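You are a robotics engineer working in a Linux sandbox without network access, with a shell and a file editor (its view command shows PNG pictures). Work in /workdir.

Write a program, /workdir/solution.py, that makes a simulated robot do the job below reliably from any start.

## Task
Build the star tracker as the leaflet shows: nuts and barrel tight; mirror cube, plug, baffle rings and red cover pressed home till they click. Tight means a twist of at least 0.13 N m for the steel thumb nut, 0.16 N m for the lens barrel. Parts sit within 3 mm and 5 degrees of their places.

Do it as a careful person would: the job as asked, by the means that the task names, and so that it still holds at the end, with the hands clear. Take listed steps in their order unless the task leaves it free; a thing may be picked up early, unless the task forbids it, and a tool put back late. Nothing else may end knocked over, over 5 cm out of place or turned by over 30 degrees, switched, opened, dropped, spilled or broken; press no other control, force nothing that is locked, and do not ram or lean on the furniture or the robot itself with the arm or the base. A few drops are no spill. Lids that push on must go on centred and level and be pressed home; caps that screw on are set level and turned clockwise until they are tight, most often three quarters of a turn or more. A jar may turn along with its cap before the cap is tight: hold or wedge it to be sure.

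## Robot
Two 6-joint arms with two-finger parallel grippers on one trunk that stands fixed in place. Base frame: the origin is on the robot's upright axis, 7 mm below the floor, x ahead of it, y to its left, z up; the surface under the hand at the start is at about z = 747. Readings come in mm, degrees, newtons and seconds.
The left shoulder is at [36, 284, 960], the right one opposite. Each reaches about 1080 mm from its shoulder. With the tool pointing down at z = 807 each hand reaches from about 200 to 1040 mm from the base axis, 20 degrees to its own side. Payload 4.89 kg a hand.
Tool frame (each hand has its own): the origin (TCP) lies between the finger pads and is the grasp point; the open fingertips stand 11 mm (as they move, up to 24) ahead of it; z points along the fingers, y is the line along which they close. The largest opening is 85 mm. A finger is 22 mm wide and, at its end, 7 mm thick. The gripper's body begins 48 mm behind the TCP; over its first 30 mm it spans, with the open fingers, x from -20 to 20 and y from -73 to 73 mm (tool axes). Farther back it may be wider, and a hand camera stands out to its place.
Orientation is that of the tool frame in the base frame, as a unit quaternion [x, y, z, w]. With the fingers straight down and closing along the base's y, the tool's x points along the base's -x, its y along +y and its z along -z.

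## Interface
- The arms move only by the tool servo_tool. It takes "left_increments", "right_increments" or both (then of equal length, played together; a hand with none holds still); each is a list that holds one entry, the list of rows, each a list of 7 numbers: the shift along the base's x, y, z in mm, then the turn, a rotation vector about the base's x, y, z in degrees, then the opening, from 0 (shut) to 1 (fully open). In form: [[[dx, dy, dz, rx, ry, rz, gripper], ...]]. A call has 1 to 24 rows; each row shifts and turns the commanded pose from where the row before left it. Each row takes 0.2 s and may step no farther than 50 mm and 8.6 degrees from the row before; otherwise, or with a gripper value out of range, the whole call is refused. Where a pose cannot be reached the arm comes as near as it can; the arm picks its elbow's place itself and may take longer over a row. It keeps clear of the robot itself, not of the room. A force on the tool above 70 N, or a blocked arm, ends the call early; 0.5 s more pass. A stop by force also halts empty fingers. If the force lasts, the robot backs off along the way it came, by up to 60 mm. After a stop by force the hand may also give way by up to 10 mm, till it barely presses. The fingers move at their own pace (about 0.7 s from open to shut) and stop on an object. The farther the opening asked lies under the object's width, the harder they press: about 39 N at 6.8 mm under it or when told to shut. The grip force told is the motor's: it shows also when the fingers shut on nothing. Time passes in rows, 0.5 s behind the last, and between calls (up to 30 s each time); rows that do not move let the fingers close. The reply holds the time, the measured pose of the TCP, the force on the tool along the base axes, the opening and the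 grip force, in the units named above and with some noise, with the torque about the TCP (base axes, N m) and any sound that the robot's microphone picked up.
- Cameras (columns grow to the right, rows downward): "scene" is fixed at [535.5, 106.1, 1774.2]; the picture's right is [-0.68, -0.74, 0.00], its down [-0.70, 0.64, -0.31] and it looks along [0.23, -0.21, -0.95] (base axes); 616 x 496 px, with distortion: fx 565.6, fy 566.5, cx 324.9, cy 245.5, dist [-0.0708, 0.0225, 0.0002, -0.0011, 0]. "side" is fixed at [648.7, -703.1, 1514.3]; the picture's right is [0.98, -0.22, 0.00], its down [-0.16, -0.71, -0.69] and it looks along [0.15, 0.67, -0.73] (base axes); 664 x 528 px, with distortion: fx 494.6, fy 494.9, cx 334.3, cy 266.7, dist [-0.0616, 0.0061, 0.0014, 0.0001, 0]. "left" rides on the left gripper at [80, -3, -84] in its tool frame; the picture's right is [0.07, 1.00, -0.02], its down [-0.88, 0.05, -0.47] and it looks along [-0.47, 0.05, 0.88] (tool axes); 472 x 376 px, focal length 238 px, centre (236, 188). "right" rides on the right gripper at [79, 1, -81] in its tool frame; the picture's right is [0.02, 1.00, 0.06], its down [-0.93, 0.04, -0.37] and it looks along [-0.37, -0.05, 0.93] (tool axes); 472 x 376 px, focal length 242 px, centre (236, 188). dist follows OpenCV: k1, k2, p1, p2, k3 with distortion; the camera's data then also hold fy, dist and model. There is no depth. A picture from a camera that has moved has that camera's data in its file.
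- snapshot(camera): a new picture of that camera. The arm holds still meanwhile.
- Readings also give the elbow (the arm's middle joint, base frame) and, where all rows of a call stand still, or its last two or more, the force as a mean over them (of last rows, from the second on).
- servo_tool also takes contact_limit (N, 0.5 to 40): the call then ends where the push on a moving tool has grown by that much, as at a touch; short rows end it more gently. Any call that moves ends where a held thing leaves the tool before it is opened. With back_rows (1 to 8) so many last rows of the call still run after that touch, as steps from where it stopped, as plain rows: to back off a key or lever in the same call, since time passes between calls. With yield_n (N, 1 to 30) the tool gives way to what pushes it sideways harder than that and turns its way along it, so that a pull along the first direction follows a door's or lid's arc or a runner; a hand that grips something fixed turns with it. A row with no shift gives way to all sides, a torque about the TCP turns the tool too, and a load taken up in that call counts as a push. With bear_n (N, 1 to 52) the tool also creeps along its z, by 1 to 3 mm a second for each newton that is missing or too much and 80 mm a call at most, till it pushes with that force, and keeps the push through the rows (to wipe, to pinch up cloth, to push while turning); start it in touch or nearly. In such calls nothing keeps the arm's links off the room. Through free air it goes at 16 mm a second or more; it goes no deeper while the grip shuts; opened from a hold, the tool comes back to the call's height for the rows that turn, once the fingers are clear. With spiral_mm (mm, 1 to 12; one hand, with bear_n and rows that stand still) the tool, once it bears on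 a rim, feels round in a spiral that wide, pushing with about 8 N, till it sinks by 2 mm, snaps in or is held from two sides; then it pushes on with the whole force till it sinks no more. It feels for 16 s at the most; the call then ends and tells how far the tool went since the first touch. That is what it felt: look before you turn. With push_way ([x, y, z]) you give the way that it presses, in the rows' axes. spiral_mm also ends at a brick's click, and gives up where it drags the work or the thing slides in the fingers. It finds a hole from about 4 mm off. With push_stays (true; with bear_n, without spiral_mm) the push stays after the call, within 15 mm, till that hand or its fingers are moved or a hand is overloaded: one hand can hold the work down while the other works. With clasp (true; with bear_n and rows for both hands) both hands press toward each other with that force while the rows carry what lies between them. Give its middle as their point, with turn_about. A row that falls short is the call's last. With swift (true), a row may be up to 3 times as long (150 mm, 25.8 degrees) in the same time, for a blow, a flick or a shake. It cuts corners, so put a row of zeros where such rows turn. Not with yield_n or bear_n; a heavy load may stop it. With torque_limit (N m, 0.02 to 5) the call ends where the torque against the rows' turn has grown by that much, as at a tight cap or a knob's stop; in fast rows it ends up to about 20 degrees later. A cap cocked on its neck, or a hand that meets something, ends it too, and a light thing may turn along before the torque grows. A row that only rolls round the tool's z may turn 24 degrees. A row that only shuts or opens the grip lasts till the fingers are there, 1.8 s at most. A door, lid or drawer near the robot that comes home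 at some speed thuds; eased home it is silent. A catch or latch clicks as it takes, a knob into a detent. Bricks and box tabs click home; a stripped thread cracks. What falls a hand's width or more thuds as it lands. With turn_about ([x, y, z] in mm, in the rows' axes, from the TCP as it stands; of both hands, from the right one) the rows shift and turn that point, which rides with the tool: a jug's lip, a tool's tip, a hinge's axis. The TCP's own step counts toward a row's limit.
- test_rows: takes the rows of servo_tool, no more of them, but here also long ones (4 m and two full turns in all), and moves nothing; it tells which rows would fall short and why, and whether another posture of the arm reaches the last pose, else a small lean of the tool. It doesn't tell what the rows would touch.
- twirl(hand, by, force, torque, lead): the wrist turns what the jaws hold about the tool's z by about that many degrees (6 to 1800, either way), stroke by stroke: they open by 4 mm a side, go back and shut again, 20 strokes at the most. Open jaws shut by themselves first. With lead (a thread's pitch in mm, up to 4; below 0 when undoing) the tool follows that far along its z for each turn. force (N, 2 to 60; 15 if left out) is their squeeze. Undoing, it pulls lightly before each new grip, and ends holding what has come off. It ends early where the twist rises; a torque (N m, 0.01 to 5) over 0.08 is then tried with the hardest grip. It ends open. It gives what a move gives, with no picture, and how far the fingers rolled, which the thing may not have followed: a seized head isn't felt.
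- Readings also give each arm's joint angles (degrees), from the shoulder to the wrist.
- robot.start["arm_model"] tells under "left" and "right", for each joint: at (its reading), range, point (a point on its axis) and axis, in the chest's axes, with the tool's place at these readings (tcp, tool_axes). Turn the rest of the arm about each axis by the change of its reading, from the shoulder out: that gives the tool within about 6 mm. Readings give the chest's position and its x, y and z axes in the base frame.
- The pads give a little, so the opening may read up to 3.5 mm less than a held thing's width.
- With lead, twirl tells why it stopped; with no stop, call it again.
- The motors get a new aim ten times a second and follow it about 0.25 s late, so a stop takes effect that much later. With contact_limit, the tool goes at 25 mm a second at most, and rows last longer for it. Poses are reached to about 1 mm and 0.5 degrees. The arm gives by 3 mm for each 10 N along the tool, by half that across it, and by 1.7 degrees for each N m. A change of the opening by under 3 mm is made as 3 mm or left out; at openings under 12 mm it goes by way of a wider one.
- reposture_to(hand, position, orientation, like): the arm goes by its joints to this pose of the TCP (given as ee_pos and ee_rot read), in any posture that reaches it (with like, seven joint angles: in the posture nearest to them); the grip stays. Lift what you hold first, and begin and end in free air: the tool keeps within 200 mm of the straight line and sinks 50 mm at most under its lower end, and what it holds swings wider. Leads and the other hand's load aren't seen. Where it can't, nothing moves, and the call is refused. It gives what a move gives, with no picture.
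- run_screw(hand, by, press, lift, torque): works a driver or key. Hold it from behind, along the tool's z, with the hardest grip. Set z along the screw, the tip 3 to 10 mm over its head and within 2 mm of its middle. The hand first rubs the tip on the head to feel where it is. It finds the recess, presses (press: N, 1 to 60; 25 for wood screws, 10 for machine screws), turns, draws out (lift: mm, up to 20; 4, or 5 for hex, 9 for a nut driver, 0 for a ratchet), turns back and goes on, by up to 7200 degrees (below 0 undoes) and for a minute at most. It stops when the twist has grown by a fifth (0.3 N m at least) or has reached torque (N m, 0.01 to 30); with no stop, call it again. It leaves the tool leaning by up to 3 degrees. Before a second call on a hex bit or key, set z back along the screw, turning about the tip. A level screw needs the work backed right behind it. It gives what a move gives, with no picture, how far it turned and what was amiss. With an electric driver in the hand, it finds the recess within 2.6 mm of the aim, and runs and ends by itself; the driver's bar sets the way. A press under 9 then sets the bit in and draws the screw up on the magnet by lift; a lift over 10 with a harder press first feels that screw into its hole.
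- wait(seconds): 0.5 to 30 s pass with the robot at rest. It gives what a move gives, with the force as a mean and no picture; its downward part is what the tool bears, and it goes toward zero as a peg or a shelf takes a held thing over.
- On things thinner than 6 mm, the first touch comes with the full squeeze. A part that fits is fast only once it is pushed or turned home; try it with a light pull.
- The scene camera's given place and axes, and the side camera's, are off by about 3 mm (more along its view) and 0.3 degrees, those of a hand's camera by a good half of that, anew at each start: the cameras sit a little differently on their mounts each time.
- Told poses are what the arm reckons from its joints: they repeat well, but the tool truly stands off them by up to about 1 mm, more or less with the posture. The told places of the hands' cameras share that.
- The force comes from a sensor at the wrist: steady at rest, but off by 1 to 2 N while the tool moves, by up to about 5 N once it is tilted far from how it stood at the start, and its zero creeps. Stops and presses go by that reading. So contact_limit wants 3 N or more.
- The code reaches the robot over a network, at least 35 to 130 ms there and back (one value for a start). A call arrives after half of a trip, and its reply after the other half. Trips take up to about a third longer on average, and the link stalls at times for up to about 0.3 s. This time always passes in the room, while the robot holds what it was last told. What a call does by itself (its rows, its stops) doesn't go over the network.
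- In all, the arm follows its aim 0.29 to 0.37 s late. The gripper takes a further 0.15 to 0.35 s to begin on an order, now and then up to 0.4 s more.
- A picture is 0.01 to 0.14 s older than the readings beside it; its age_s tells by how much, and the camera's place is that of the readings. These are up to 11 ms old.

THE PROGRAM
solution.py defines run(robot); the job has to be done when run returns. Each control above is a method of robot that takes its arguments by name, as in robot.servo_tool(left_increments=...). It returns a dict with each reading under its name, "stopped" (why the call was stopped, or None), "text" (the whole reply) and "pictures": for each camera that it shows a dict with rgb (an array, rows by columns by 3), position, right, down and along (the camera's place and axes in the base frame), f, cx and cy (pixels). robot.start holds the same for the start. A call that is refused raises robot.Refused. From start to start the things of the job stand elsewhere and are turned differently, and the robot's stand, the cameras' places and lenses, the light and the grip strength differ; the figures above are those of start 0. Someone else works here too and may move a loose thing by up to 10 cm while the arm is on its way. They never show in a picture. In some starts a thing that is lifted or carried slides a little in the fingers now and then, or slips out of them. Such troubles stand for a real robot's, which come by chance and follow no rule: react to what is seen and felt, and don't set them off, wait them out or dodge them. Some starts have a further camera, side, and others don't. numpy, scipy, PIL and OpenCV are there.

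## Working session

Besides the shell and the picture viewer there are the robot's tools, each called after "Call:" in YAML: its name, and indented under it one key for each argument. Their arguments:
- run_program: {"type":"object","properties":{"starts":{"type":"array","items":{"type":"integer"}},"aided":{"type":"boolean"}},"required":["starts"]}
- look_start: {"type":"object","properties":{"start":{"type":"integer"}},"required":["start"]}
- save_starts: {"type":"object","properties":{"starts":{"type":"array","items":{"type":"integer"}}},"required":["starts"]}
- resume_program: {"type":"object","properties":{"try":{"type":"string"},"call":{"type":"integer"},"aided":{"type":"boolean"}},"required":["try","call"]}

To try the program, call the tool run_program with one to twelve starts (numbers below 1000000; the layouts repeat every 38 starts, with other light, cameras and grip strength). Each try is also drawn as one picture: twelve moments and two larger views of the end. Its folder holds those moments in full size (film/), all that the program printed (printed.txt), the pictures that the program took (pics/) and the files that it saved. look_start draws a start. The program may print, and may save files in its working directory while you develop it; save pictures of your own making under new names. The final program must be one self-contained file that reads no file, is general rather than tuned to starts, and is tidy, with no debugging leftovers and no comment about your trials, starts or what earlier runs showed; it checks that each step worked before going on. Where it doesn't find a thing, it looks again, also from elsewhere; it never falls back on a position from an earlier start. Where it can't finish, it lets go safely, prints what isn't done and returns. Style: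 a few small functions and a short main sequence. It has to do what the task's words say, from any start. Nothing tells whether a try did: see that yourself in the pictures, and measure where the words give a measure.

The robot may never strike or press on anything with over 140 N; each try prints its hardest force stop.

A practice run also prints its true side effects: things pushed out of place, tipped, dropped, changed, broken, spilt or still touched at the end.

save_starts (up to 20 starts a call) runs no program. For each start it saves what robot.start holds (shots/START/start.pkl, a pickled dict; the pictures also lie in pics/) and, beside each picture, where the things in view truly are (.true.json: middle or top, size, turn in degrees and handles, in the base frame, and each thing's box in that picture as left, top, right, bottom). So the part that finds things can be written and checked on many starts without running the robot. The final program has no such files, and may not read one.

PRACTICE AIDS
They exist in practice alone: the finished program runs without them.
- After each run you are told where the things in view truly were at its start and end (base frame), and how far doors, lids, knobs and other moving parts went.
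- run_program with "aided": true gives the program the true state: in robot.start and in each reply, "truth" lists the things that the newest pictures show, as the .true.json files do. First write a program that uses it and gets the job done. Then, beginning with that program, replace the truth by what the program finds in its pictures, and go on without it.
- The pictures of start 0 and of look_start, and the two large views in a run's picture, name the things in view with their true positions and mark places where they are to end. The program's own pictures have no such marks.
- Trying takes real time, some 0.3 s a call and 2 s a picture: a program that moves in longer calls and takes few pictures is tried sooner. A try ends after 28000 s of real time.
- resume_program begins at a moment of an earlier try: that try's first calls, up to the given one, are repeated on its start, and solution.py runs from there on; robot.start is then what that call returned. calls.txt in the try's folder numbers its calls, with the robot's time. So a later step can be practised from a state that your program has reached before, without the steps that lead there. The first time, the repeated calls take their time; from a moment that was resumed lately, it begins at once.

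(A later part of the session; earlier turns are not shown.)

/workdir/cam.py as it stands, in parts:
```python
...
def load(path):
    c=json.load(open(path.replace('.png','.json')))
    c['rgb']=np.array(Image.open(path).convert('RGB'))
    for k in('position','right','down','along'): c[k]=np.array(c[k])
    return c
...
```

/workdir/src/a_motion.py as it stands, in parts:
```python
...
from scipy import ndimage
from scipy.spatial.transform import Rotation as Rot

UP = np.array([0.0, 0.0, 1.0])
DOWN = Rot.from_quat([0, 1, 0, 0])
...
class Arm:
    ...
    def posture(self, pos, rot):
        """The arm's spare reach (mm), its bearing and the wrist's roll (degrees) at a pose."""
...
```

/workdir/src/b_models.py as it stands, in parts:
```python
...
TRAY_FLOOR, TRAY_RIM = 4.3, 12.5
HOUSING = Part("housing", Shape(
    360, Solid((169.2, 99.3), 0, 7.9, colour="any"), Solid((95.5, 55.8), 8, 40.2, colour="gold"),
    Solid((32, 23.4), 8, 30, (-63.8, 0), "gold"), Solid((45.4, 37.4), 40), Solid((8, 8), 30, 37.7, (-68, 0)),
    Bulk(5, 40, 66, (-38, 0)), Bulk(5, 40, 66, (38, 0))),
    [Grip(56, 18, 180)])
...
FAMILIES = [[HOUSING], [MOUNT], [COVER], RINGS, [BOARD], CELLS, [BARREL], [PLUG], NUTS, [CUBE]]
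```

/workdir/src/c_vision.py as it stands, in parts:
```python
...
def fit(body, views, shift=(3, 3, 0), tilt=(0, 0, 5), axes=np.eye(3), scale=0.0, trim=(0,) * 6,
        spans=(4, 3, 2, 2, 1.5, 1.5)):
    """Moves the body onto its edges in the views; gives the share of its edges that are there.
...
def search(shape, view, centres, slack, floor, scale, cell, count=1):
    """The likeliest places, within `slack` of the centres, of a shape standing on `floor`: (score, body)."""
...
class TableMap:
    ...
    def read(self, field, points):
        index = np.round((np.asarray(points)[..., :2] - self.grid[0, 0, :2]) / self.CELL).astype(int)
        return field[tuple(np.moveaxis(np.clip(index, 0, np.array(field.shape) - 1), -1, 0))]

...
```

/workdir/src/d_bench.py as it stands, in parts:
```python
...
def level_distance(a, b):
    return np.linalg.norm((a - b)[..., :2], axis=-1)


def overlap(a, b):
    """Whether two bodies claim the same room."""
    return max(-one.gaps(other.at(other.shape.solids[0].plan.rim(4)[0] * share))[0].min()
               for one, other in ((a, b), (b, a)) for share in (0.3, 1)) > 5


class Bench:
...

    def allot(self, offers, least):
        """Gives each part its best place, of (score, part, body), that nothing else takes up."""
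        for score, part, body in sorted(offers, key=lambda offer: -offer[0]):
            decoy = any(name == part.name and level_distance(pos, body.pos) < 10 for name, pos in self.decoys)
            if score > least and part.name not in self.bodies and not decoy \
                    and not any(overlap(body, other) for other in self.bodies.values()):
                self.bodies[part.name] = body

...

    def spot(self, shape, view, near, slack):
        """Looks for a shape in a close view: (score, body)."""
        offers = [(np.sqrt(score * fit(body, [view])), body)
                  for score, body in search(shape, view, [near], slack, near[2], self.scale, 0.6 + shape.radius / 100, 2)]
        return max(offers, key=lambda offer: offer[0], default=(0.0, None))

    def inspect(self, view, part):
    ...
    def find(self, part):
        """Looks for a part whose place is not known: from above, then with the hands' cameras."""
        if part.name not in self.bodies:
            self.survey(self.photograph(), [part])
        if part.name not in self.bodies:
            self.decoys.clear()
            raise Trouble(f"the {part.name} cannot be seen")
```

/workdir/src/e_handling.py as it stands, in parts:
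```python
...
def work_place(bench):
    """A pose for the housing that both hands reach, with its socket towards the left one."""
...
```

```bash
cd /workdir && cat src/e_handling.py src/f_fitting.py
```

```text
# ---------------------------------------------------------------- picking up and setting down

Grasp = namedtuple("Grasp", "cost hand pos rot width opening ready")
HOVER = 42.0


def grip_pose(body, grip, yaw, pitch):
    """The tool's pose for a grip; a pitched finger takes the part with its lower corner."""
    rot, width = tool(yaw, pitch), grip.width * body.scale
    contact = body.at([grip.x, 0, grip.tip]) + 5 * abs(np.sin(np.radians(pitch))) * UP
    return contact - rot.apply([6 * np.sign(pitch), 0, tip_lead(width)]), rot


def plan_grasp(bench, part):
    """The best way to take a part; `ready` tells whether it can be fitted from that grasp."""
    body, grasps = bench.bodies[part.name], []
    for pitch, hand, grip in product((0, -12, 12, -22, 22, -32, 32, -42), bench.hands, part.grips):
        ready = pitch == 0 and grip is part.grips[0] and (part is not PLUG or hand.name == "left")
        base = 12 * (not ready) + abs(pitch) / 5 + max(0, pitch) / 10 + 2 * (grip is not part.grips[0]) + 2 * hand.resting
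        if any(grasp.cost < base for grasp in grasps):
            continue
        for yaw in bool(grip.period) * body.yaw + grip.yaw + np.arange(0, 360, grip.period or 15):
            (pos, rot), width = grip_pose(body, grip, yaw, pitch), grip.width * body.scale
            if not (hand.reaches(pos, rot) and hand.reaches(pos + HOVER * UP, rot, 4)):
                continue
            spare, _, roll = hand.posture(pos, rot)
            effort = abs(roll) / 150 + (rot * hand.rot.inv()).magnitude() / 3 + max(0, 25 - spare) / 10
            snags = sum(level_distance(p, pos) < 12 and abs(r.apply([0, 1, 0]) @ rot.apply([0, 1, 0])) > 0.9
                        for p, r in bench.snags)
            for slack in (12, 6):
                room = bench.clearance(pos + rot.apply(gripper_points(width + slack, width)), part.name)
                cost = base + effort + 8 * snags + (12 - slack) / 3 + max(0, 5 - room) + 5 * max(0, 0.5 - room)
                grasps.append(Grasp(cost, hand, pos, rot, width, width + slack, ready))
    if not grasps:
        bench.decoys.append((part.name, bench.bodies.pop(part.name).pos))
        raise Trouble(f"the {part.name} is out of reach")
    return min(grasps, key=lambda grasp: grasp.cost)


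def approach(bench, part):
    """Brings a hand over a part and measures it from there."""
    bench.find(part)
    grasp = plan_grasp(bench, part)
    for _ in range(3):
        hand = grasp.hand
        bench.park(but=hand)
        hand.opening = min(FULL_OPENING, grasp.width + 45)
        bench.travel(hand, grasp.pos + HOVER * UP, grasp.rot)
        bench.inspect(hand.view(), part)
        grasp = plan_grasp(bench, part)
        if grasp.hand is hand and (grasp.rot * hand.rot.inv()).magnitude() < 0.6:
            return grasp
    raise Trouble(f"no steady view of the {part.name}")


def seize(bench, part, grasp):
    hand, body = grasp.hand, bench.bodies[part.name]
    over = body.pos[2] + part.shape.tops.max() * body.scale + 6 + tip_lead(0) - grasp.pos[2]
    hand.opening = grasp.opening
    hand.move(grasp.pos + min(HOVER, over + 12) * UP, grasp.rot, 15)
    hand.move(grasp.pos + min(HOVER, over) * UP, grasp.rot, 15)
    hand.touch(grasp.pos - hand.pos, 5, 4)
    if hand.pos[2] > grasp.pos[2] + 2:
        bench.snags.append((grasp.pos, grasp.rot))
        raise Trouble(f"the fingers met something beside the {part.name}")
    hand.jaws(0)
    if abs(hand.width - grasp.width) > 3:
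        raise Trouble(f"the fingers missed the {part.name}")
    if not part.shape.period:
        body.rot = turn(hand.lean_and_yaw(hand.pos, hand.rot)[3])
    hand.part, hand.squeezed = part, hand.width
    hand.load = bench.bodies.pop(part.name).relative_to(hand.pos, hand.rot)
    if grasp.ready:
        hand.load.pos[1], hand.load.rot = 0, DOWN.inv() * turn(90 * round((180 - hand.load.yaw) / 90))
    return hand


def lift(hand):
    hand.move(hand.pos + 20 * UP, step=8)
    if not hand.has_load():
        raise Trouble(f"the {hand.part.name} slipped out")


def set_down(bench, hand, spot, rot):
    pos, tool_rot = hand.pose_for(spot, rot)
    bench.travel(hand, pos + 14 * UP, tool_rot)
    hand.touch(-20 * UP)
    if not hand.has_load():
        raise Trouble(f"the {hand.part.name} slipped out")
    bench.bodies[hand.part.name], hand.part = Body(hand.load.shape, spot, rot, bench.scale), None
    hand.jaws(hand.width + 12)
    hand.move(hand.pos + 30 * UP, step=15)


def free_spots(bench):
    """Places on the table or on a tray's floor, each with its distance from the nearest thing."""
    spots = bench.map.grid[::6, ::6].reshape(-1, 3)
    spots = spots[(bench.map.read(bench.map.to_edge, spots) > 50) & (bench.map.read(bench.map.to_leaflet, spots) > 90)]
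    gaps = [body.gaps(spots)[0].min(axis=0) for body in bench.trays + list(bench.bodies.values())]
    return spots, np.min(gaps + [bench.map.read(bench.map.to_edge, spots)], axis=0)


def put_aside(bench, hand):
    """Sets the load down where an upright hand can take it again."""
    spots, room = free_spots(bench)
    taker = bench.hands[0] if hand.part is PLUG else hand
    need = max(hand.load.shape.radius + 8, hand.part.grips[0].width / 2 + 24)
    order = np.argsort(level_distance(spots, hand.pos) + 20 * np.maximum(0, need + 6 - room))
    for spot, swing in product(spots[order], (0, 45, -45, 90, -90, 135, -135, 180)):
        spot, yaw = np.r_[spot[:2], bench.floor(spot)], swing - hand.part.yaw
        again = grip_pose(Body(None, spot, turn(yaw), bench.scale), hand.part.grips[0], yaw, 0)
        pos, rot = hand.pose_for(spot, turn(yaw))
        if taker.reaches(again[0] + HOVER * UP, again[1], 30) and hand.reaches(pos + HOVER * UP, rot, 20) \
                and bench.clearance(pos + rot.apply(gripper_points(hand.width + 14))) > 4:
            return set_down(bench, hand, spot, turn(yaw))
    raise Trouble(f"no room to set the {hand.part.name} down")


def fetch(bench, part):
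    """Takes a part in the grasp that it is fitted from; gives the hand."""
    for _ in range(3):
        grasp = approach(bench, part)
        hand = seize(bench, part, grasp)
        lift(hand)
        if grasp.ready:
            return hand
        put_aside(bench, hand)
    raise Trouble(f"no upright grasp on the {part.name}")


# ---------------------------------------------------------------- setting up

def backing_pose(housing, gap):
    """Where the right hand's fingertips back the wall opposite the plug."""
    rot = tool(housing.yaw - 90, 25)
    return housing.at([PLUG.seat[0], 28 + gap, 25]) - rot.apply([-11, 0, tip_lead(40)]), rot


def work_place(bench):
    """A pose for the housing that both hands reach, with its socket towards the left one."""
    spots, room = free_spots(bench)
    spots = np.array([np.r_[spot[:2], bench.table] for spot in spots[room > 50]
                      if all(level_distance(spot, hand.shoulder) < 1000 for hand in bench.hands)
                      and bench.floor(spot) == bench.table]).reshape(-1, 3)
    spare = np.array([min(hand.posture(spot + 240 * UP, DOWN)[0] for hand in bench.hands) for spot in spots])
    places, outline = [], HOUSING.shape.solids[0].rim(10)[0] * 1.03
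    for (spot, reach), yaw in product(zip(spots[spare > 10], spare[spare > 10]), range(150, 211, 15)):
        body = Body(HOUSING.shape, spot, turn(yaw), bench.scale)
        edge = bench.map.read(bench.map.to_edge, body.at(outline)).min()
        gap = min(edge, bench.clearance(body.at(outline)))
        if gap > 4:
            plugging = body.at([PLUG.seat[0], -70, 42]), tool(yaw + 90)
            hands = min(bench.clearance(pos + rot.apply(gripper_points(40))) for pos, rot in (backing_pose(body, 8), plugging))
            places.append((min(gap, 20) + 0.15 * min(edge, 70) + 0.4 * min(reach, 70) + 2 * min(hands, 8)
                           - 0.1 * abs(yaw - 180), body))
    if not places:
        raise Trouble("no place for the housing that both hands reach")
    return max(places, key=lambda place: place[0])[1]


def measure_housing(bench):
    """Finds the housing from above, then its exact place and height with a hand's camera."""
    bench.bodies.clear()
    bench.map = bench.photograph()
    bench.survey(bench.map, [HOUSING])
    bench.find(HOUSING)
    bench.trays = bench.map.trays(bench.housing)
    grasp, views = plan_grasp(bench, HOUSING), []
    hand = grasp.hand
    hand.opening = FULL_OPENING
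    bearing = hand.posture(grasp.pos, grasp.rot)[1]
    for swing in (-60, 60):
        pos, rot = bench.housing.pos + 110 * UP, tool(bearing + swing)
        while not hand.reaches(pos, rot, 15):
            pos = pos - 10 * heading(bearing)
        bench.travel(hand, pos, rot)
        views.append(hand.view())
    _, body = bench.spot(HOUSING.shape, views[1], bench.housing.pos, 30)
    if body is None or min(fit(body, views, (8, 8, 8), scale=0.03, spans=(12, 10, 8, 6, 4, 3, 2, 1.5)),
                           fit(body, views[:1], (0, 0, 0), (0, 0, 0), spans=(2,)) + 0.2) < 0.45:
        raise Trouble("the housing is not where it seemed to be")
    bench.table, bench.scale = body.pos[2], body.scale
    from_above = search(HOUSING.shape, bench.map.view, [body.pos], 30, bench.table, bench.scale, 1.5)
    if not from_above or level_distance(from_above[0][1].pos, bench.housing.pos) > 15:
        raise Trouble("the housing has been moved")
    bench.scene_trim[:3] += bench.map.view.told_axes @ (body.pos - from_above[0][1].pos)
    bench.bodies[HOUSING.name] = body


def feel_height(bench, hand):
    """Touches the housing's top to learn the table's height."""
    top = bench.housing.at([0, 0, 40]) + tip_lead(40) * UP
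    hand.opening = 39 * bench.scale
    bench.travel(hand, top + 10 * UP, tool(bench.housing.yaw + 180))
    if not hand.touch(-20 * UP, step=2):
        raise Trouble("the housing is not under the fingers")
    rise = hand.pos[2] - top[2]
    bench.table += rise
    for body in bench.trays + list(bench.bodies.values()):
        body.pos[2] += rise


def calibrate(bench, hand):
    """Looks at the housing from all round to learn how the hand's camera sits."""
    bench.park(but=hand)
    hand.opening, views = FULL_OPENING, []
    bearing = hand.posture(bench.housing.pos, DOWN)[1]
    for swing, height in ((120, 105), (40, 150), (-40, 105), (-120, 130)):
        bench.travel(hand, bench.housing.pos + height * UP, tool(bearing + swing))
        views.append(hand.view())
    fit(bench.housing, views, (5, 5, 0), spans=(10, 7, 5))
    if fit(bench.housing, views, trim=(1.7, 1.7, 2.5, 0.003, 0.003, 0.003)) < 0.65:
        hand.trim[:] = 0
        raise Trouble("the views of the housing disagree")


def set_up(bench):
    """Finds all parts, stands the housing where both hands can work, and calibrates."""
    measure_housing(bench)
    grasp = plan_grasp(bench, HOUSING)
    bench.park(but=grasp.hand)
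    bench.travel(grasp.hand, grasp.pos + HOVER * UP, grasp.rot)
    hand = seize(bench, HOUSING, grasp._replace(opening=74))
    bench.scale = hand.load.scale = hand.width / HOUSING.grips[0].width
    bench.map = TableMap(bench.map.view, bench.table + 8)
    bench.bodies[HOUSING.name] = hand.held
    bench.trays = bench.map.trays(bench.housing)
    bench.survey(bench.map, STEPS)
    del bench.bodies[HOUSING.name]
    place = work_place(bench)
    lift(hand)
    set_down(bench, hand, place.pos, place.rot)
    feel_height(bench, hand)
    for hand in sorted(bench.hands, key=lambda hand: hand.name == "left"):
        calibrate(bench, hand)


# ---------------------------------------------------------------- fitting

def seat_pose(bench, hand):
    """The tool's pose with its load in the seat, turned as little as the part allows."""
    part, housing = hand.part, bench.housing
    poses = [hand.pose_for(housing.at(part.seat), housing.rot * turn(part.yaw + yaw))
             for yaw in range(0, 360, part.shape.period or 180)]
    return min(poses, key=lambda pose: (pose[1] * tool(housing.yaw + 170).inv()).magnitude())


def check_load(hand, view):
    """Makes sure that the load sits in the fingers as it did when it was taken."""
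    if not hand.has_load():
        raise Trouble(f"the {hand.part.name} slipped out")
    seen = hand.held
    support = fit(seen, [view], (2, 0.5, 0.7), (0.5, 2, 0.5), hand.rot.as_matrix().T, spans=(7, 5, 4, 3, 2, 1.5))
    if support < 0.35 or np.linalg.norm(seen.pos - hand.held.pos) > 2.5:
        raise Trouble(f"the {hand.part.name} slid in the fingers")


def check_housing(bench, view):
    seen = bench.housing.carried(0, turn(0))
    if fit(seen, [view], (4, 4, 0), spans=(8, 6, 4, 3, 2, 1.5)) < 0.45:
        score, seen = bench.spot(seen.shape, view, bench.housing.pos, 110)
        if score > SURE:
            bench.bodies[HOUSING.name] = seen
        return False
    bench.bodies[HOUSING.name] = seen
    return True


def line_up(bench, hand, way):
    """Holds the load just short of its seat, which it enters along `way`; gives the tool's place at the seat."""
    entry = hand.part.entry * bench.scale
    for _ in range(3):
        pos, rot = seat_pose(bench, hand)
        bench.travel(hand, pos - (entry + 12) * way + 12 * UP, rot)
        view = hand.view()
        check_load(hand, view)
        view.screens.append(hand.held)
        if check_housing(bench, view):
            pos, rot = seat_pose(bench, hand)
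            for gap in (12, 7, 3):
                hand.move(pos - (entry + gap) * way, rot, 8)
            return pos
    raise Trouble("the housing is not where it was")


def let_go(hand, rise):
    hand.part = None
    hand.jaws(hand.width + 8)
    hand.move(hand.pos + rise * UP, step=10)


def lower_into_seat(bench, hand):
    part = hand.part
    depth = line_up(bench, hand, -UP)[2] + part.proud * bench.scale
    hand.touch((depth - 4 - hand.pos[2]) * UP)
    hand.press(8)
    if hand.pos[2] > depth + 2.5:
        hand.press(20 if part.clicks else 10, spiral_mm=3)
    if hand.pos[2] > depth + 2.5 and not clicked(hand) or not hand.has_load():
        raise Trouble(f"the {part.name} did not go in")


def clicked(hand):
    return "snap" in hand.heard or "click" in hand.heard


def screw_down(bench, hand, part):
    """Turns the held part clockwise, stroke by stroke, until it is tight."""
    gap = hand.width + 8

    def stroke(angle, rate, twist):
        hand.jaws(gap)
        hand.roll(min(angle, 158 - hand.posture(hand.pos, hand.rot)[2]), 22)
        hand.jaws(0)
        return "torque" in (hand.roll(-angle, rate, torque_limit=twist) or "")

    axis = hand.held.pos
    hand.roll(-90, 15, torque_limit=0.1)
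    hand.part = None
    hand.jaws(gap)
    hand.move(np.r_[axis[:2], hand.pos[2] - 0.8 * part.proud * bench.scale], tool(hand.lean_and_yaw(hand.pos, hand.rot)[3]))
    if not any(stroke(315, 20, 0.1) for _ in range(14)):
        raise Trouble(f"the {part.name} does not tighten")
    stroke(50, 3, part.twist + 0.12)
    if not any(stroke(30, 3, part.twist + 0.02) for _ in range(3)):
        raise Trouble(f"the {part.name} is not tight")


def stand_out(bench, hand, part):
    """Rests the fingertips on a part in its seat; gives how much too high it stands."""
    top = bench.housing.at(part.seat)[2] + PROBE[part.name] * bench.scale + tip_lead(hand.squeezed - 10)
    let_go(hand, max(top + 8 - hand.pos[2], PROBE[part.name] - part.grips[0].tip + 6))
    hand.jaws(max(12, hand.squeezed - 10))
    hand.touch((top - 5 - hand.pos[2]) * UP, step=2)
    for force in (35, 52):
        if part.clicks and not clicked(hand) and -3 < hand.pos[2] - top < 7:
            hand.press(force)
    excess = hand.pos[2] - top
    hand.move(hand.pos + 15 * UP, step=15)
    return excess


def fit_from_above(bench, hand, part):
    lower_into_seat(bench, hand)
    if part.clicks and not clicked(hand):
        hand.press(26)
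    if part.twist:
        screw_down(bench, hand, part)
    excess = stand_out(bench, hand, part)
    if abs(excess) > 2.5:
        raise Trouble(f"the {part.name} does not sit in its place")


def plug_in(bench, hand, part):
    backer, way = bench.hands[1], heading(bench.housing.yaw + part.yaw)
    line_up(bench, hand, way)
    backer.opening = 40
    bench.travel(backer, *backing_pose(bench.housing, 6))
    backer.touch(-9 * way, 3, 1)
    hand.touch(12 * way, 3, 1)
    for force in (8, 16, 25, 35, 45, 52):
        if not clicked(hand):
            hand.press(force, way)
    if not clicked(hand):
        hand.move(hand.pos - 25 * way, step=8)
    backer.move(backer.pos + 10 * way)
    bench.park(but=hand)
    if not clicked(hand):
        raise Trouble("the plug did not click")
    let_go(hand, 50)


PROBE = {part.name: max(s.high for s in part.shape.solids if abs(2 * s.half[1] - part.grips[0].width) < 1) for part in STEPS}


def build_in(bench, part):
    hand = fetch(bench, part)
    hand.heard = ""
    (plug_in if part is PLUG else fit_from_above)(bench, hand, part)
    bench.housing.shape = Shape(360, *bench.housing.shape.solids, *(s.moved(*part.seat) for s in part.shape.solids))


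def recover(bench):
    """Empties the hands and lifts them clear."""
    for hand in bench.hands:
        if hand.resting:
            continue
        hand.play([STILL])
        if hand.has_load():
            put_aside(bench, hand)
        else:
            let_go(hand, 30)


def attempt(bench, step, *arguments):
    for _ in range(ATTEMPTS):
        try:
            step(bench, *arguments)
            return True
        except Trouble as trouble:
            print("Trying again:", trouble)
        try:
            recover(bench)
        except Trouble as trouble:
            print("While letting go:", trouble)
    return False


def run(robot):
    bench, to_do = Bench(robot), list(STEPS)
    if attempt(bench, set_up):
        while to_do and attempt(bench, build_in, to_do[0]):
            to_do.pop(0)
    attempt(bench, Bench.park)
    print("Not done: " + ", ".join(part.name for part in to_do) if to_do else "The star tracker is built.")
```

```bash
cd /workdir && cat harness.py mk.sh t7.py logs.py calls.py crop.py
```

```text
# ---- practice harness
import pickle, os, time, sys, io, traceback
np.set_printoptions(precision=1,suppress=True,linewidth=170)
class Recorder:
    def __init__(s,robot,n=0,log=True):
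        s.r,s.n,s.start,s.Refused,s.clock=robot,n,robot.start,robot.Refused,0
        s.f=open('log.pkl' if log else os.devnull,'wb'); pickle.dump((n,'start',{},robot.start),s.f)
    def __getattr__(s,k):
        def call(**a):
            r=getattr(s.r,k)(**a); s.n+=1; s.clock=r.get('clock',s.clock)
            pickle.dump((s.n,k,a,r),s.f); s.f.flush()
            if r.get('heard'): say('HEARD',r['heard'])
            return r
        return call
REC=None
def say(*a): print(f'[{REC.n} {REC.clock:.0f}s]' if REC else '',*a)
def short(x):
    if isinstance(x,Part): return x.name
    if isinstance(x,Grasp): return f'{x.hand.name} c{x.cost:.1f} {x.pos} {x.hand.lean_and_yaw(x.pos,x.rot)[[0,1,3]]} o{x.opening-x.width:.0f} {x.ready}'
    if isinstance(x,Body): return f'{x.pos}/{x.yaw:.1f}'
    if isinstance(x,Shape): return next((p.name for p in STEPS if p.shape is x),'H')
    if isinstance(x,Hand): return f'{x.name[0]}{x.pos}w{x.width}'
    if isinstance(x,float): return f'{x:.2f}'
    if isinstance(x,tuple): return ' '.join(map(short,x))
    return str(x) if isinstance(x,(str,int,bool,np.ndarray)) else ''
def trace(owner,name,when=lambda *a,**k:True,extra=lambda *a,**k:''):
    f=owner[name] if isinstance(owner,dict) else getattr(owner,name)
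    def g(*a,**k):
        r=f(*a,**k)
        if when(*a,**k): say(name,short(a),k or '','->',short(r),extra(*a,**k))
        return r
    owner.__setitem__(name,g) if isinstance(owner,dict) else setattr(owner,name,g)
_fit=fit
def fit(body,views,*a,**k):
    p,r=body.pos.copy(),body.rot; s=_fit(body,views,*a,**k); who=sys._getframe(1).f_code.co_name
    if who in FITLOG: say('fit',who,short(body),'d',body.pos-p,(body.rot*r.inv()).as_rotvec(degrees=True),f'sup {s:.2f}',(views[0].trim[:3],body.scale) if who in('calibrate','measure_housing') else '')
    return s
FITLOG=('calibrate','measure_housing','check_load','check_housing')
def traces():
    G=globals()
    for n in ('plan_grasp','seize','stand_out','work_place','set_down','feel_height','line_up'): trace(G,n)
    trace(Bench,'spot',lambda s,sh,v,n,slack:slack>10); trace(Arm,'press'); trace(Arm,'roll',lambda s,a,r,**k:k and (s.reply['stopped'] or r<10),lambda s,*a,**k:(s.reply[s.name+'_ft_torque'][2],s.reply[s.name+'_joint angles'][-1]))
    trace(Bench,'survey',extra=lambda s,m,parts:{p.name:short(s.bodies.get(p.name)) for p in parts})
class Saver(pickle.Pickler):
    def persistent_id(s,o):
        if isinstance(o,Recorder): return ('robot',0)
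        if isinstance(o,type) and globals().get(o.__name__) is o: return ('class',o.__name__)
        for i,p in enumerate([HOUSING]+STEPS):
            if o is p: return ('part',i)
            if o is p.shape: return ('shape',i)
class Loader(pickle.Unpickler):
    def persistent_load(s,k):
        return REC if k[0]=='robot' else globals()[k[1]] if k[0]=='class' else ([HOUSING]+STEPS)[k[1]] if k[0]=='part' else ([HOUSING]+STEPS)[k[1]].shape
_run,_attempt=run,attempt
def attempt(bench,step,*a):
    global RESUME
    key=a[0].name if a else step.__name__
    if RESUME:
        n,at,b=Loader(open(RESUME,'rb')).load()
        if at!=key: return True
        bench.__dict__.update(b.__dict__); REC.n=n; RESUME=None
    if key==UNTIL: raise SystemExit
    say('=====',key,time.strftime('%H:%M:%S'),f'cpu {time.process_time():.0f}')
    if LIVE: Saver(open(f'state{REC.n}.pkl','wb')).dump((REC.n,key,bench))
    return _attempt(bench,step,*a)
def run(robot):
    global REC
    REC=Recorder(robot,log=LIVE); traces(); out=sys.stdout
    if LIVE: sys.stdout=open('out.txt','w',buffering=1)
    try: _run(REC)
    except SystemExit: pass
    finally:
        sys.stdout=out
        if LIVE: print(''.join(l[:150] for l in open('out.txt') if not l.startswith('['))[-900:])
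LIVE=True; UNTIL=None; RESUME=None
#!/bin/bash
# usage: mk.sh [final | "python lines such as RESUME='/workdir/runs/x/state9.pkl'; UNTIL='plug'"]
cd /workdir
cat src/*.py > solution.py
if [ "$1" != final ]; then cat harness.py >> solution.py; echo "$1" >> solution.py; fi
python3 -m py_compile solution.py
"""offline: survey + work place + grasp plans on saved starts"""
import sys,json,glob
exec(''.join(open(f).read() for f in sorted(glob.glob('src/*.py')))+open('harness.py').read())
from cam import load,montage
ims=[]
for s in eval(sys.argv[1]):
    class Rb: start=pickle.load(open(f'shots/{s}/start.pkl','rb'))
    T=json.load(open(f'shots/{s}/pics/000_scene.true.json'))['things']; h=T[0]
    b=Bench(Rb); b.scale=h['size'][0]/170; b.table=h['foot_top_z'][0]; t0=time.time()
    v=View(load(f'shots/{s}/pics/000_scene.png'),b.scene_trim); b.map=TableMap(v,b.table+8); b.survey(b.map,[HOUSING])
    b.scene_trim[:3]+=v.told_axes@(np.r_[h['centre'][:2],b.table]-b.housing.pos); b.housing.pos[:2]=h['centre'][:2]
    b.map=TableMap(v,b.table+8); b.trays=b.map.trays(b.housing); b.survey(b.map,STEPS); t1=time.time(); out=[]
    for p in [HOUSING]+STEPS:
        tt=[t for t in T if t['name']=={'red cover':'baffle cover'}.get(p.name,p.name) or p in NUTS and 'nut' in t['name']]
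        if p.name not in b.bodies: out.append('MISSING '+p.name); continue
        e=min([np.linalg.norm(b.bodies[p.name].pos[:2]-t['centre'][:2]) for t in tt],default=0)
        if e>7: out.append(f'WRONG {p.name} {e:.0f}')
    H=b.bodies.pop('housing'); W=work_place(b); b.bodies['housing']=H; t2=time.time()
    im=np.clip(v.sample(v.project(b.map.grid)),0,255).astype(np.uint8)
    for B in [W,*b.trays,*b.bodies.values()]:
        for q in B.at(B.shape.solids[0].plan.rim(3)[0]): cv2.circle(im,tuple(((q-b.map.grid[0,0])[1::-1]/1.8).astype(int)),1,(255,0,255),-1)
    for p in [HOUSING]+STEPS:
        if p.name not in b.bodies: continue
        try:
            g=plan_grasp(b,p)
            if g.cost>7: out.append(f'{p.name}: {g.hand.name[0]} c{g.cost:.0f} lean{np.linalg.norm(g.hand.lean_and_yaw(g.pos,g.rot)[:3]):.0f} w{g.width:.0f}')
        except Trouble as e: out.append(str(e))
        b.bodies.pop(p.name,0); b.bodies['housing']=W
    print(s,short(W),f'{t1-t0:.0f}/{t2-t1:.0f}/{time.time()-t2:.0f}s',' | '.join(out),flush=True)
    ims.append(im[::-1,::-1][100:-30,160:-100])
montage(ims,5,'v/a.png',.4)
import pickle,glob
def read(run):
    out=[];f=open(glob.glob(f'/workdir/runs/{run}*/log.pkl')[0],'rb')
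    while True:
        try: out.append(pickle.load(f))
        except (EOFError,pickle.UnpicklingError): return out
def pics(run): return {n:list(r['pictures'].values())[0] for n,k,a,r in read(run) if k=='snapshot'}
"""calls.py run first last"""
import sys,numpy as np
from logs import read
np.set_printoptions(precision=1,suppress=True,linewidth=170)
L=read(sys.argv[1]); last={}
for n,k,a,r in L:
    h='right' if 'right_increments' in a and 'left_increments' not in a or a.get('hand')=='right' else 'left'
    if h+'_ee_pos' in r:
        p=np.array(r[h+'_ee_pos'])
        if int(sys.argv[2])<=n<=int(sys.argv[3]):
            rows=np.array(a.get(h+'_increments',[[[0]*7]])[0])
            print(n,r['clock'],h[0],k[:5],len(rows),'cmd',rows[:,:6].sum(0),'err',p-last.get(h,p)-rows[:,:3].sum(0),'at',p,'F',r[h+'_ft_force'],'Tz',r[h+'_ft_torque'][2],'w',r[h+'_grip_width'],*[f'{x[:4]}={y}' for x,y in a.items() if 'incre' not in x and x!='push_way'],(r['stopped'] or '')[:60],r.get('heard',''))
        for g in('left','right'): last[g]=np.array(r[g+'_ee_pos'])
    elif int(sys.argv[2])<=n<=int(sys.argv[3]): print(n,k,r.get('heard',''))
"""crop.py run x,y,w,h zoom cols call..."""
import sys,os
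from cam import *
from logs import pics
if os.path.exists('v/b.png'): os.remove('v/b.png')
run=sys.argv[1]; x,y,w,h=map(int,sys.argv[2].split(',')); k=float(sys.argv[3]); cols=int(sys.argv[4])
P=pics(run); ims=[]
for n in sys.argv[5:]:
    n=min(P,key=lambda m:abs(m-int(n))); im=np.ascontiguousarray(np.array(P[n]['rgb'],np.uint8)[y:y+h,x:x+w]); cv2.putText(im,str(n),(2,12),0,.4,(255,255,0)); ims.append(im)
montage(ims,cols,'v/b.png',k)
```

View /workdir/start0/pics/000_scene.png

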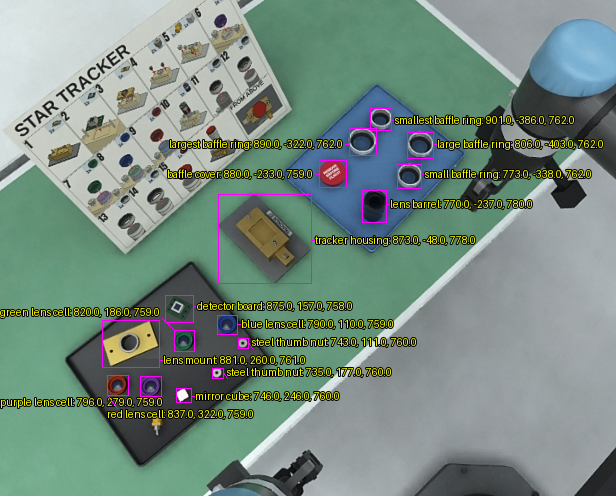

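```bash
cd /workdir && ls runs runs/009*; python3 -c "
import json
T=json.load(open('shots/0/pics/000_scene.true.json'))
for t in T['things']: print(t['name'],t['centre'],t['size'])
"; cat cam.py
```

```text
runs:
003_start0
004_start0
005_start1
006_start1
007_start1
008_start1
009_start1
010_start1

runs/009_start1:
calls.txt
film
film.png
log.pkl
out.txt
pics
printed.txt
solution.py
state224.pkl
state303.pkl
state349.pkl
state457.pkl
tracker housing [873.0, -48.0, 778.0] [159.0, 94.0, 62.0]
detector board [875.0, 157.0, 758.0] [41.0, 34.0, 13.0]
lens mount [881.0, 260.0, 761.0] [90.0, 49.0, 19.0]
purple lens cell [796.0, 279.0, 759.0] [34.0, 34.0, 15.0]
green lens cell [820.0, 186.0, 759.0] [34.0, 34.0, 15.0]
blue lens cell [790.0, 110.0, 759.0] [34.0, 34.0, 15.0]
red lens cell [837.0, 322.0, 759.0] [34.0, 34.0, 15.0]
steel thumb nut [743.0, 111.0, 760.0] [17.0, 17.0, 18.0]
steel thumb nut [735.0, 177.0, 760.0] [17.0, 17.0, 18.0]
lens barrel [770.0, -237.0, 780.0] [42.0, 42.0, 58.0]
smallest baffle ring [901.0, -386.0, 762.0] [42.0, 42.0, 21.0]
small baffle ring [773.0, -338.0, 762.0] [46.0, 46.0, 21.0]
large baffle ring [806.0, -403.0, 762.0] [50.0, 50.0, 21.0]
largest baffle ring [890.0, -322.0, 762.0] [53.0, 53.0, 21.0]
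baffle cover [880.0, -233.0, 759.0] [53.0, 53.0, 15.0]
mirror cube [746.0, 246.0, 760.0] [17.0, 17.0, 17.0]
import numpy as np, cv2, json, pickle
from PIL import Image
def load(path):
    c=json.load(open(path.replace('.png','.json')))
    c['rgb']=np.array(Image.open(path).convert('RGB'))
    for k in('position','right','down','along'): c[k]=np.array(c[k])
    return c
def K(c): return np.array([[c['f'],0,c['cx']],[0,c.get('fy',c['f']),c['cy']],[0,0,1.]])
def A(c): return np.array([c['right'],c['down'],c['along']])
def ray(c,uv):
    uv=np.array(uv,float).reshape(-1,1,2)
    n=cv2.undistortPoints(uv,K(c),np.array(c.get('dist',[0]*5),float)).reshape(-1,2)
    d=np.c_[n,np.ones(len(n))]@A(c)
    return d/np.linalg.norm(d,axis=1)[:,None]
def onz(c,uv,z):
    d=ray(c,uv); return c['position']+d*((z-c['position'][2])/d[:,2])[:,None]
def tri(pairs):
    M=np.zeros((3,3));b=np.zeros(3)
    for c,uv in pairs:
        d=ray(c,uv)[0];P=np.eye(3)-np.outer(d,d);M+=P;b+=P@c['position']
    return np.linalg.solve(M,b)
def proj(c,P):
    q=(np.asarray(P,float)-c['position'])@A(c).T
    x=q[...,0]/q[...,2];y=q[...,1]/q[...,2]
    k1,k2,p1,p2,k3=c.get('dist',[0]*5); r=x*x+y*y; g=1+k1*r+k2*r*r+k3*r**3
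    xd=x*g+2*p1*x*y+p2*(r+2*x*x); yd=y*g+p1*(r+2*y*y)+2*p2*x*y
    return np.stack([c['f']*xd+c['cx'],c.get('fy',c['f'])*yd+c['cy']],-1)
def montage(ims,cols,out,scale=1):
    ims=[Image.open(i).convert('RGB') if isinstance(i,str) else (Image.fromarray(i) if isinstance(i,np.ndarray) else i) for i in ims]
    ims=[i.resize((int(i.width*scale),int(i.height*scale)),Image.LANCZOS) for i in ims]
    w=max(i.width for i in ims);h=max(i.height for i in ims)
    W=Image.new('RGB',(w*cols,h*((len(ims)+cols-1)//cols)))
    for k,i in enumerate(ims): W.paste(i,(w*(k%cols),h*(k//cols)))
    W.save(out)
```

```bash
cd /workdir && python3 - <<'E'
import re
p='src/d_bench.py'; s=open(p).read()
a=s.index('    def allot('); b=s.index('    def spot(')
s=s[:a]+'''    def likely_places(self, table_map, parts):
        """As many free places as there are parts that look most like one of them; trays come first."""
        offers, places = [], []
        for part in parts:
            floor = self.table + TRAY_FLOOR * (part is not HOUSING)
            for score, body in table_map.find(part.shape, floor, self.scale, 12):
                if not any(name == part.name and level_distance(pos, body.pos) < 10 for name, pos in self.decoys):
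                    offers.append((score if self.floor(body.pos) == floor else 0.7 * score, body))
        for score, body in sorted(offers, key=lambda offer: -offer[0]):
            if score > 0.15 and not any(overlap(body, other) for other in [*self.bodies.values(), *places]):
                places.append(body)
        return [np.r_[body.pos[:2], self.floor(body.pos)] for body in places[:len(parts)]]

    def survey(self, table_map, parts):
        """Finds the parts on a map of the table."""
        for family in FAMILIES:
            wanted = [part for part in family if part in parts and part.name not in self.bodies]
            offers = [[best_offer(search(part.shape, table_map.view, [pos], 5, pos[2], self.scale, 1.0))
                       for part in wanted] for pos in self.likely_places(table_map, wanted)]
            scores = np.reshape([score for row in offers for score, _ in row], (len(offers), len(wanted)))
            for i, j in zip(*linear_sum_assignment(scores, maximize=True)):
                if scores[i, j]:
                    self.bodies[wanted[j].name] = offers[i][j][1]

'''+s[b:]
s=s.replace('''        offers = [(np.sqrt(score * fit(body, [view])), body)
                  for score, body in search(shape, view, [near], slack, near[2], self.scale, 0.6 + shape.radius / 100, 2)]
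        return max(offers, key=lambda offer: offer[0], default=(0.0, None))
''','''        offers = search(shape, view, [near], slack, near[2], self.scale, 0.6 + shape.radius / 100, 2)
        return best_offer((np.sqrt(score * fit(body, [view])), body) for score, body in offers)
''')
s=s.replace('''def overlap(a, b):''','''def best_offer(offers):
    return max(offers, key=lambda offer: offer[0], default=(0.0, None))


def overlap(a, b):''')
open(p,'w').write(s)
p='src/a_motion.py'; s=open(p).read()
s=s.replace("from scipy.spatial","from scipy.optimize import linear_sum_assignment\nfrom scipy.spatial")
open(p,'w').write(s)
p='src/e_handling.py'; s=open(p).read()
s=s.replace('''    spare = np.array([min(hand.posture(spot + 240 * UP, DOWN)[0] for hand in bench.hands) for spot in spots])
''','''    spare = np.array([min(hand.posture(spot + height * UP, DOWN)[0] for hand, height in zip(bench.hands, (170, 235)))
                      for spot in spots])
''')
s=s.replace("room > 50]","room > 46]").replace("range(150, 211, 15)","range(135, 226, 15)")
open(p,'w').write(s)
E
sed -i 's/W=work_place(b); /W=wp(b,H); /' t7.py
python3 - <<'E'
s=open('/workdir/t7.py').read()
s=s.replace("ims=[]\n","ims=[]\ndef wp(b,H):\n    try: return work_place(b)\n    except Trouble as e: print(e); return H\n",1)
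open('/workdir/t7.py','w').write(s)
E
python3 t7.py "[0,5,18,8,10,14,24,31]"
```

```text
0 [742.8 -36.  747. ]/180.0 21/1/0s 
5 [764.4 -25.2 738. ]/180.0 21/1/0s plug: l c14 lean0 w16 | small baffle ring: r c16 lean12 w48
18 [ 742.8 -154.8  732. ]/-135.0 21/0/0s detector board: r c23 lean42 w17 | lens mount: l c19 lean12 w34 | blue lens cell: r c17 lean12 w34 | red lens cell: l c16 lean12 w34
8 [732.  -79.2 732. ]/180.0 20/1/0s WRONG smallest baffle ring 103 | WRONG large baffle ring 94 | WRONG largest baffle ring 154 | detector board: l c21 lean32 w17 | lens mount: l c18 lean12 w33
10 [ 710.4 -144.   750. ]/165.0 20/0/0s 
14 [732.  -68.4 735. ]/165.0 21/0/0s plug: l c14 lean0 w15
24 [721.2 -79.2 746. ]/165.0 22/1/0s lens mount: l c18 lean12 w33
31 [ 699.6 -187.2  739. ]/165.0 22/0/0s detector board: r c16 lean12 w18 | lens mount: l c18 lean12 w35 | plug: l c7 lean0 w16
```

View /workdir/v/a.png

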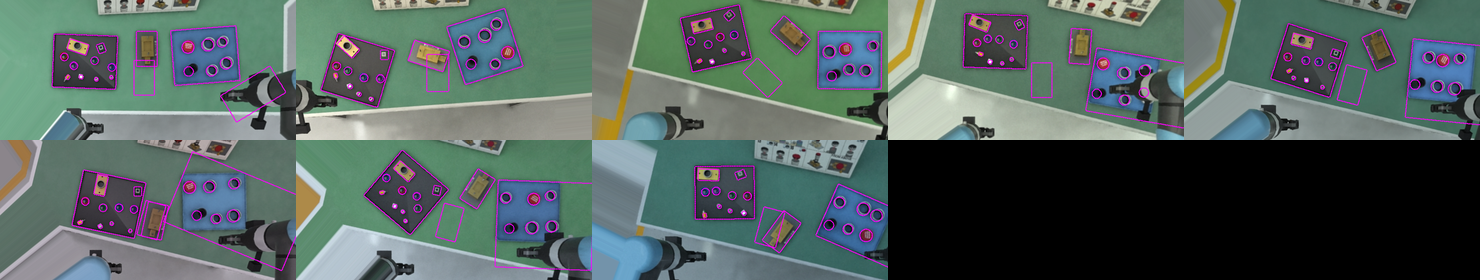

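```bash
cd /workdir && ./mk.sh "UNTIL='plug'"
```

```text
(no output)
```

Call:
run_program:
  starts: [0]

```text
start 0: the program ran to its end; ended at 435 s after 188 calls; force stops 0; side effects: none; picture: runs/011_start0/film.png
truly, at the start (base frame, mm): tracker housing middle [873.0, -48.0, 778.0], turned 2.0 degrees; detector board middle [875.0, 157.0, 758.0], turned -159.0 degrees; lens mount middle [881.0, 260.0, 761.0], turned -109.0 degrees; purple lens cell middle [796.0, 279.0, 759.0], turned 7.0 degrees; green lens cell middle [820.0, 186.0, 759.0], turned -91.0 degrees; blue lens cell middle [790.0, 110.0, 759.0], turned -172.0 degrees; red lens cell middle [837.0, 322.0, 759.0], turned -151.0 degrees; steel thumb nut middle [743.0, 111.0, 760.0], turned -76.0 degrees; steel thumb nut middle [735.0, 177.0, 760.0], turned 23.0 degrees; lens barrel middle [770.0, -237.0, 780.0], turned -139.0 degrees; smallest baffle ring middle [901.0, -386.0, 762.0], turned 124.0 degrees; small baffle ring middle [773.0, -338.0, 762.0], turned 128.0 degrees; large baffle ring middle [806.0, -403.0, 762.0], turned -160.0 degrees; largest baffle ring middle [890.0, -322.0, 762.0], turned -169.0 degrees; baffle cover middle [880.0, -233.0, 759.0], turned -96.0 degrees; mirror cube middle [746.0, 246.0, 760.0], turned 170.0 degrees
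truly, at the end (base frame, mm): tracker housing middle [740.0, -35.0, 778.0], turned -180.0 degrees; detector board middle [739.0, -35.0, 787.0], turned -180.0 degrees; lens mount middle [740.0, -36.0, 794.0], turned 0.0 degrees; purple lens cell middle [796.0, 279.0, 759.0], turned 7.0 degrees; green lens cell middle [820.0, 186.0, 759.0], turned -91.0 degrees; blue lens cell middle [790.0, 110.0, 759.0], turned -172.0 degrees; red lens cell middle [837.0, 322.0, 759.0], turned -151.0 degrees; steel thumb nut middle [704.0, -35.0, 805.0], turned -157.0 degrees; steel thumb nut middle [775.0, -35.0, 805.0], turned -67.0 degrees; lens barrel middle [770.0, -237.0, 780.0], turned -139.0 degrees; smallest baffle ring middle [901.0, -386.0, 762.0], turned 124.0 degrees; small baffle ring middle [773.0, -338.0, 762.0], turned 128.0 degrees; large baffle ring middle [806.0, -403.0, 762.0], turned -160.0 degrees; largest baffle ring middle [890.0, -322.0, 762.0], turned -169.0 degrees; baffle cover middle [880.0, -233.0, 759.0], turned -96.0 degrees; mirror cube middle [746.0, 246.0, 760.0], turned 170.0 degrees
```

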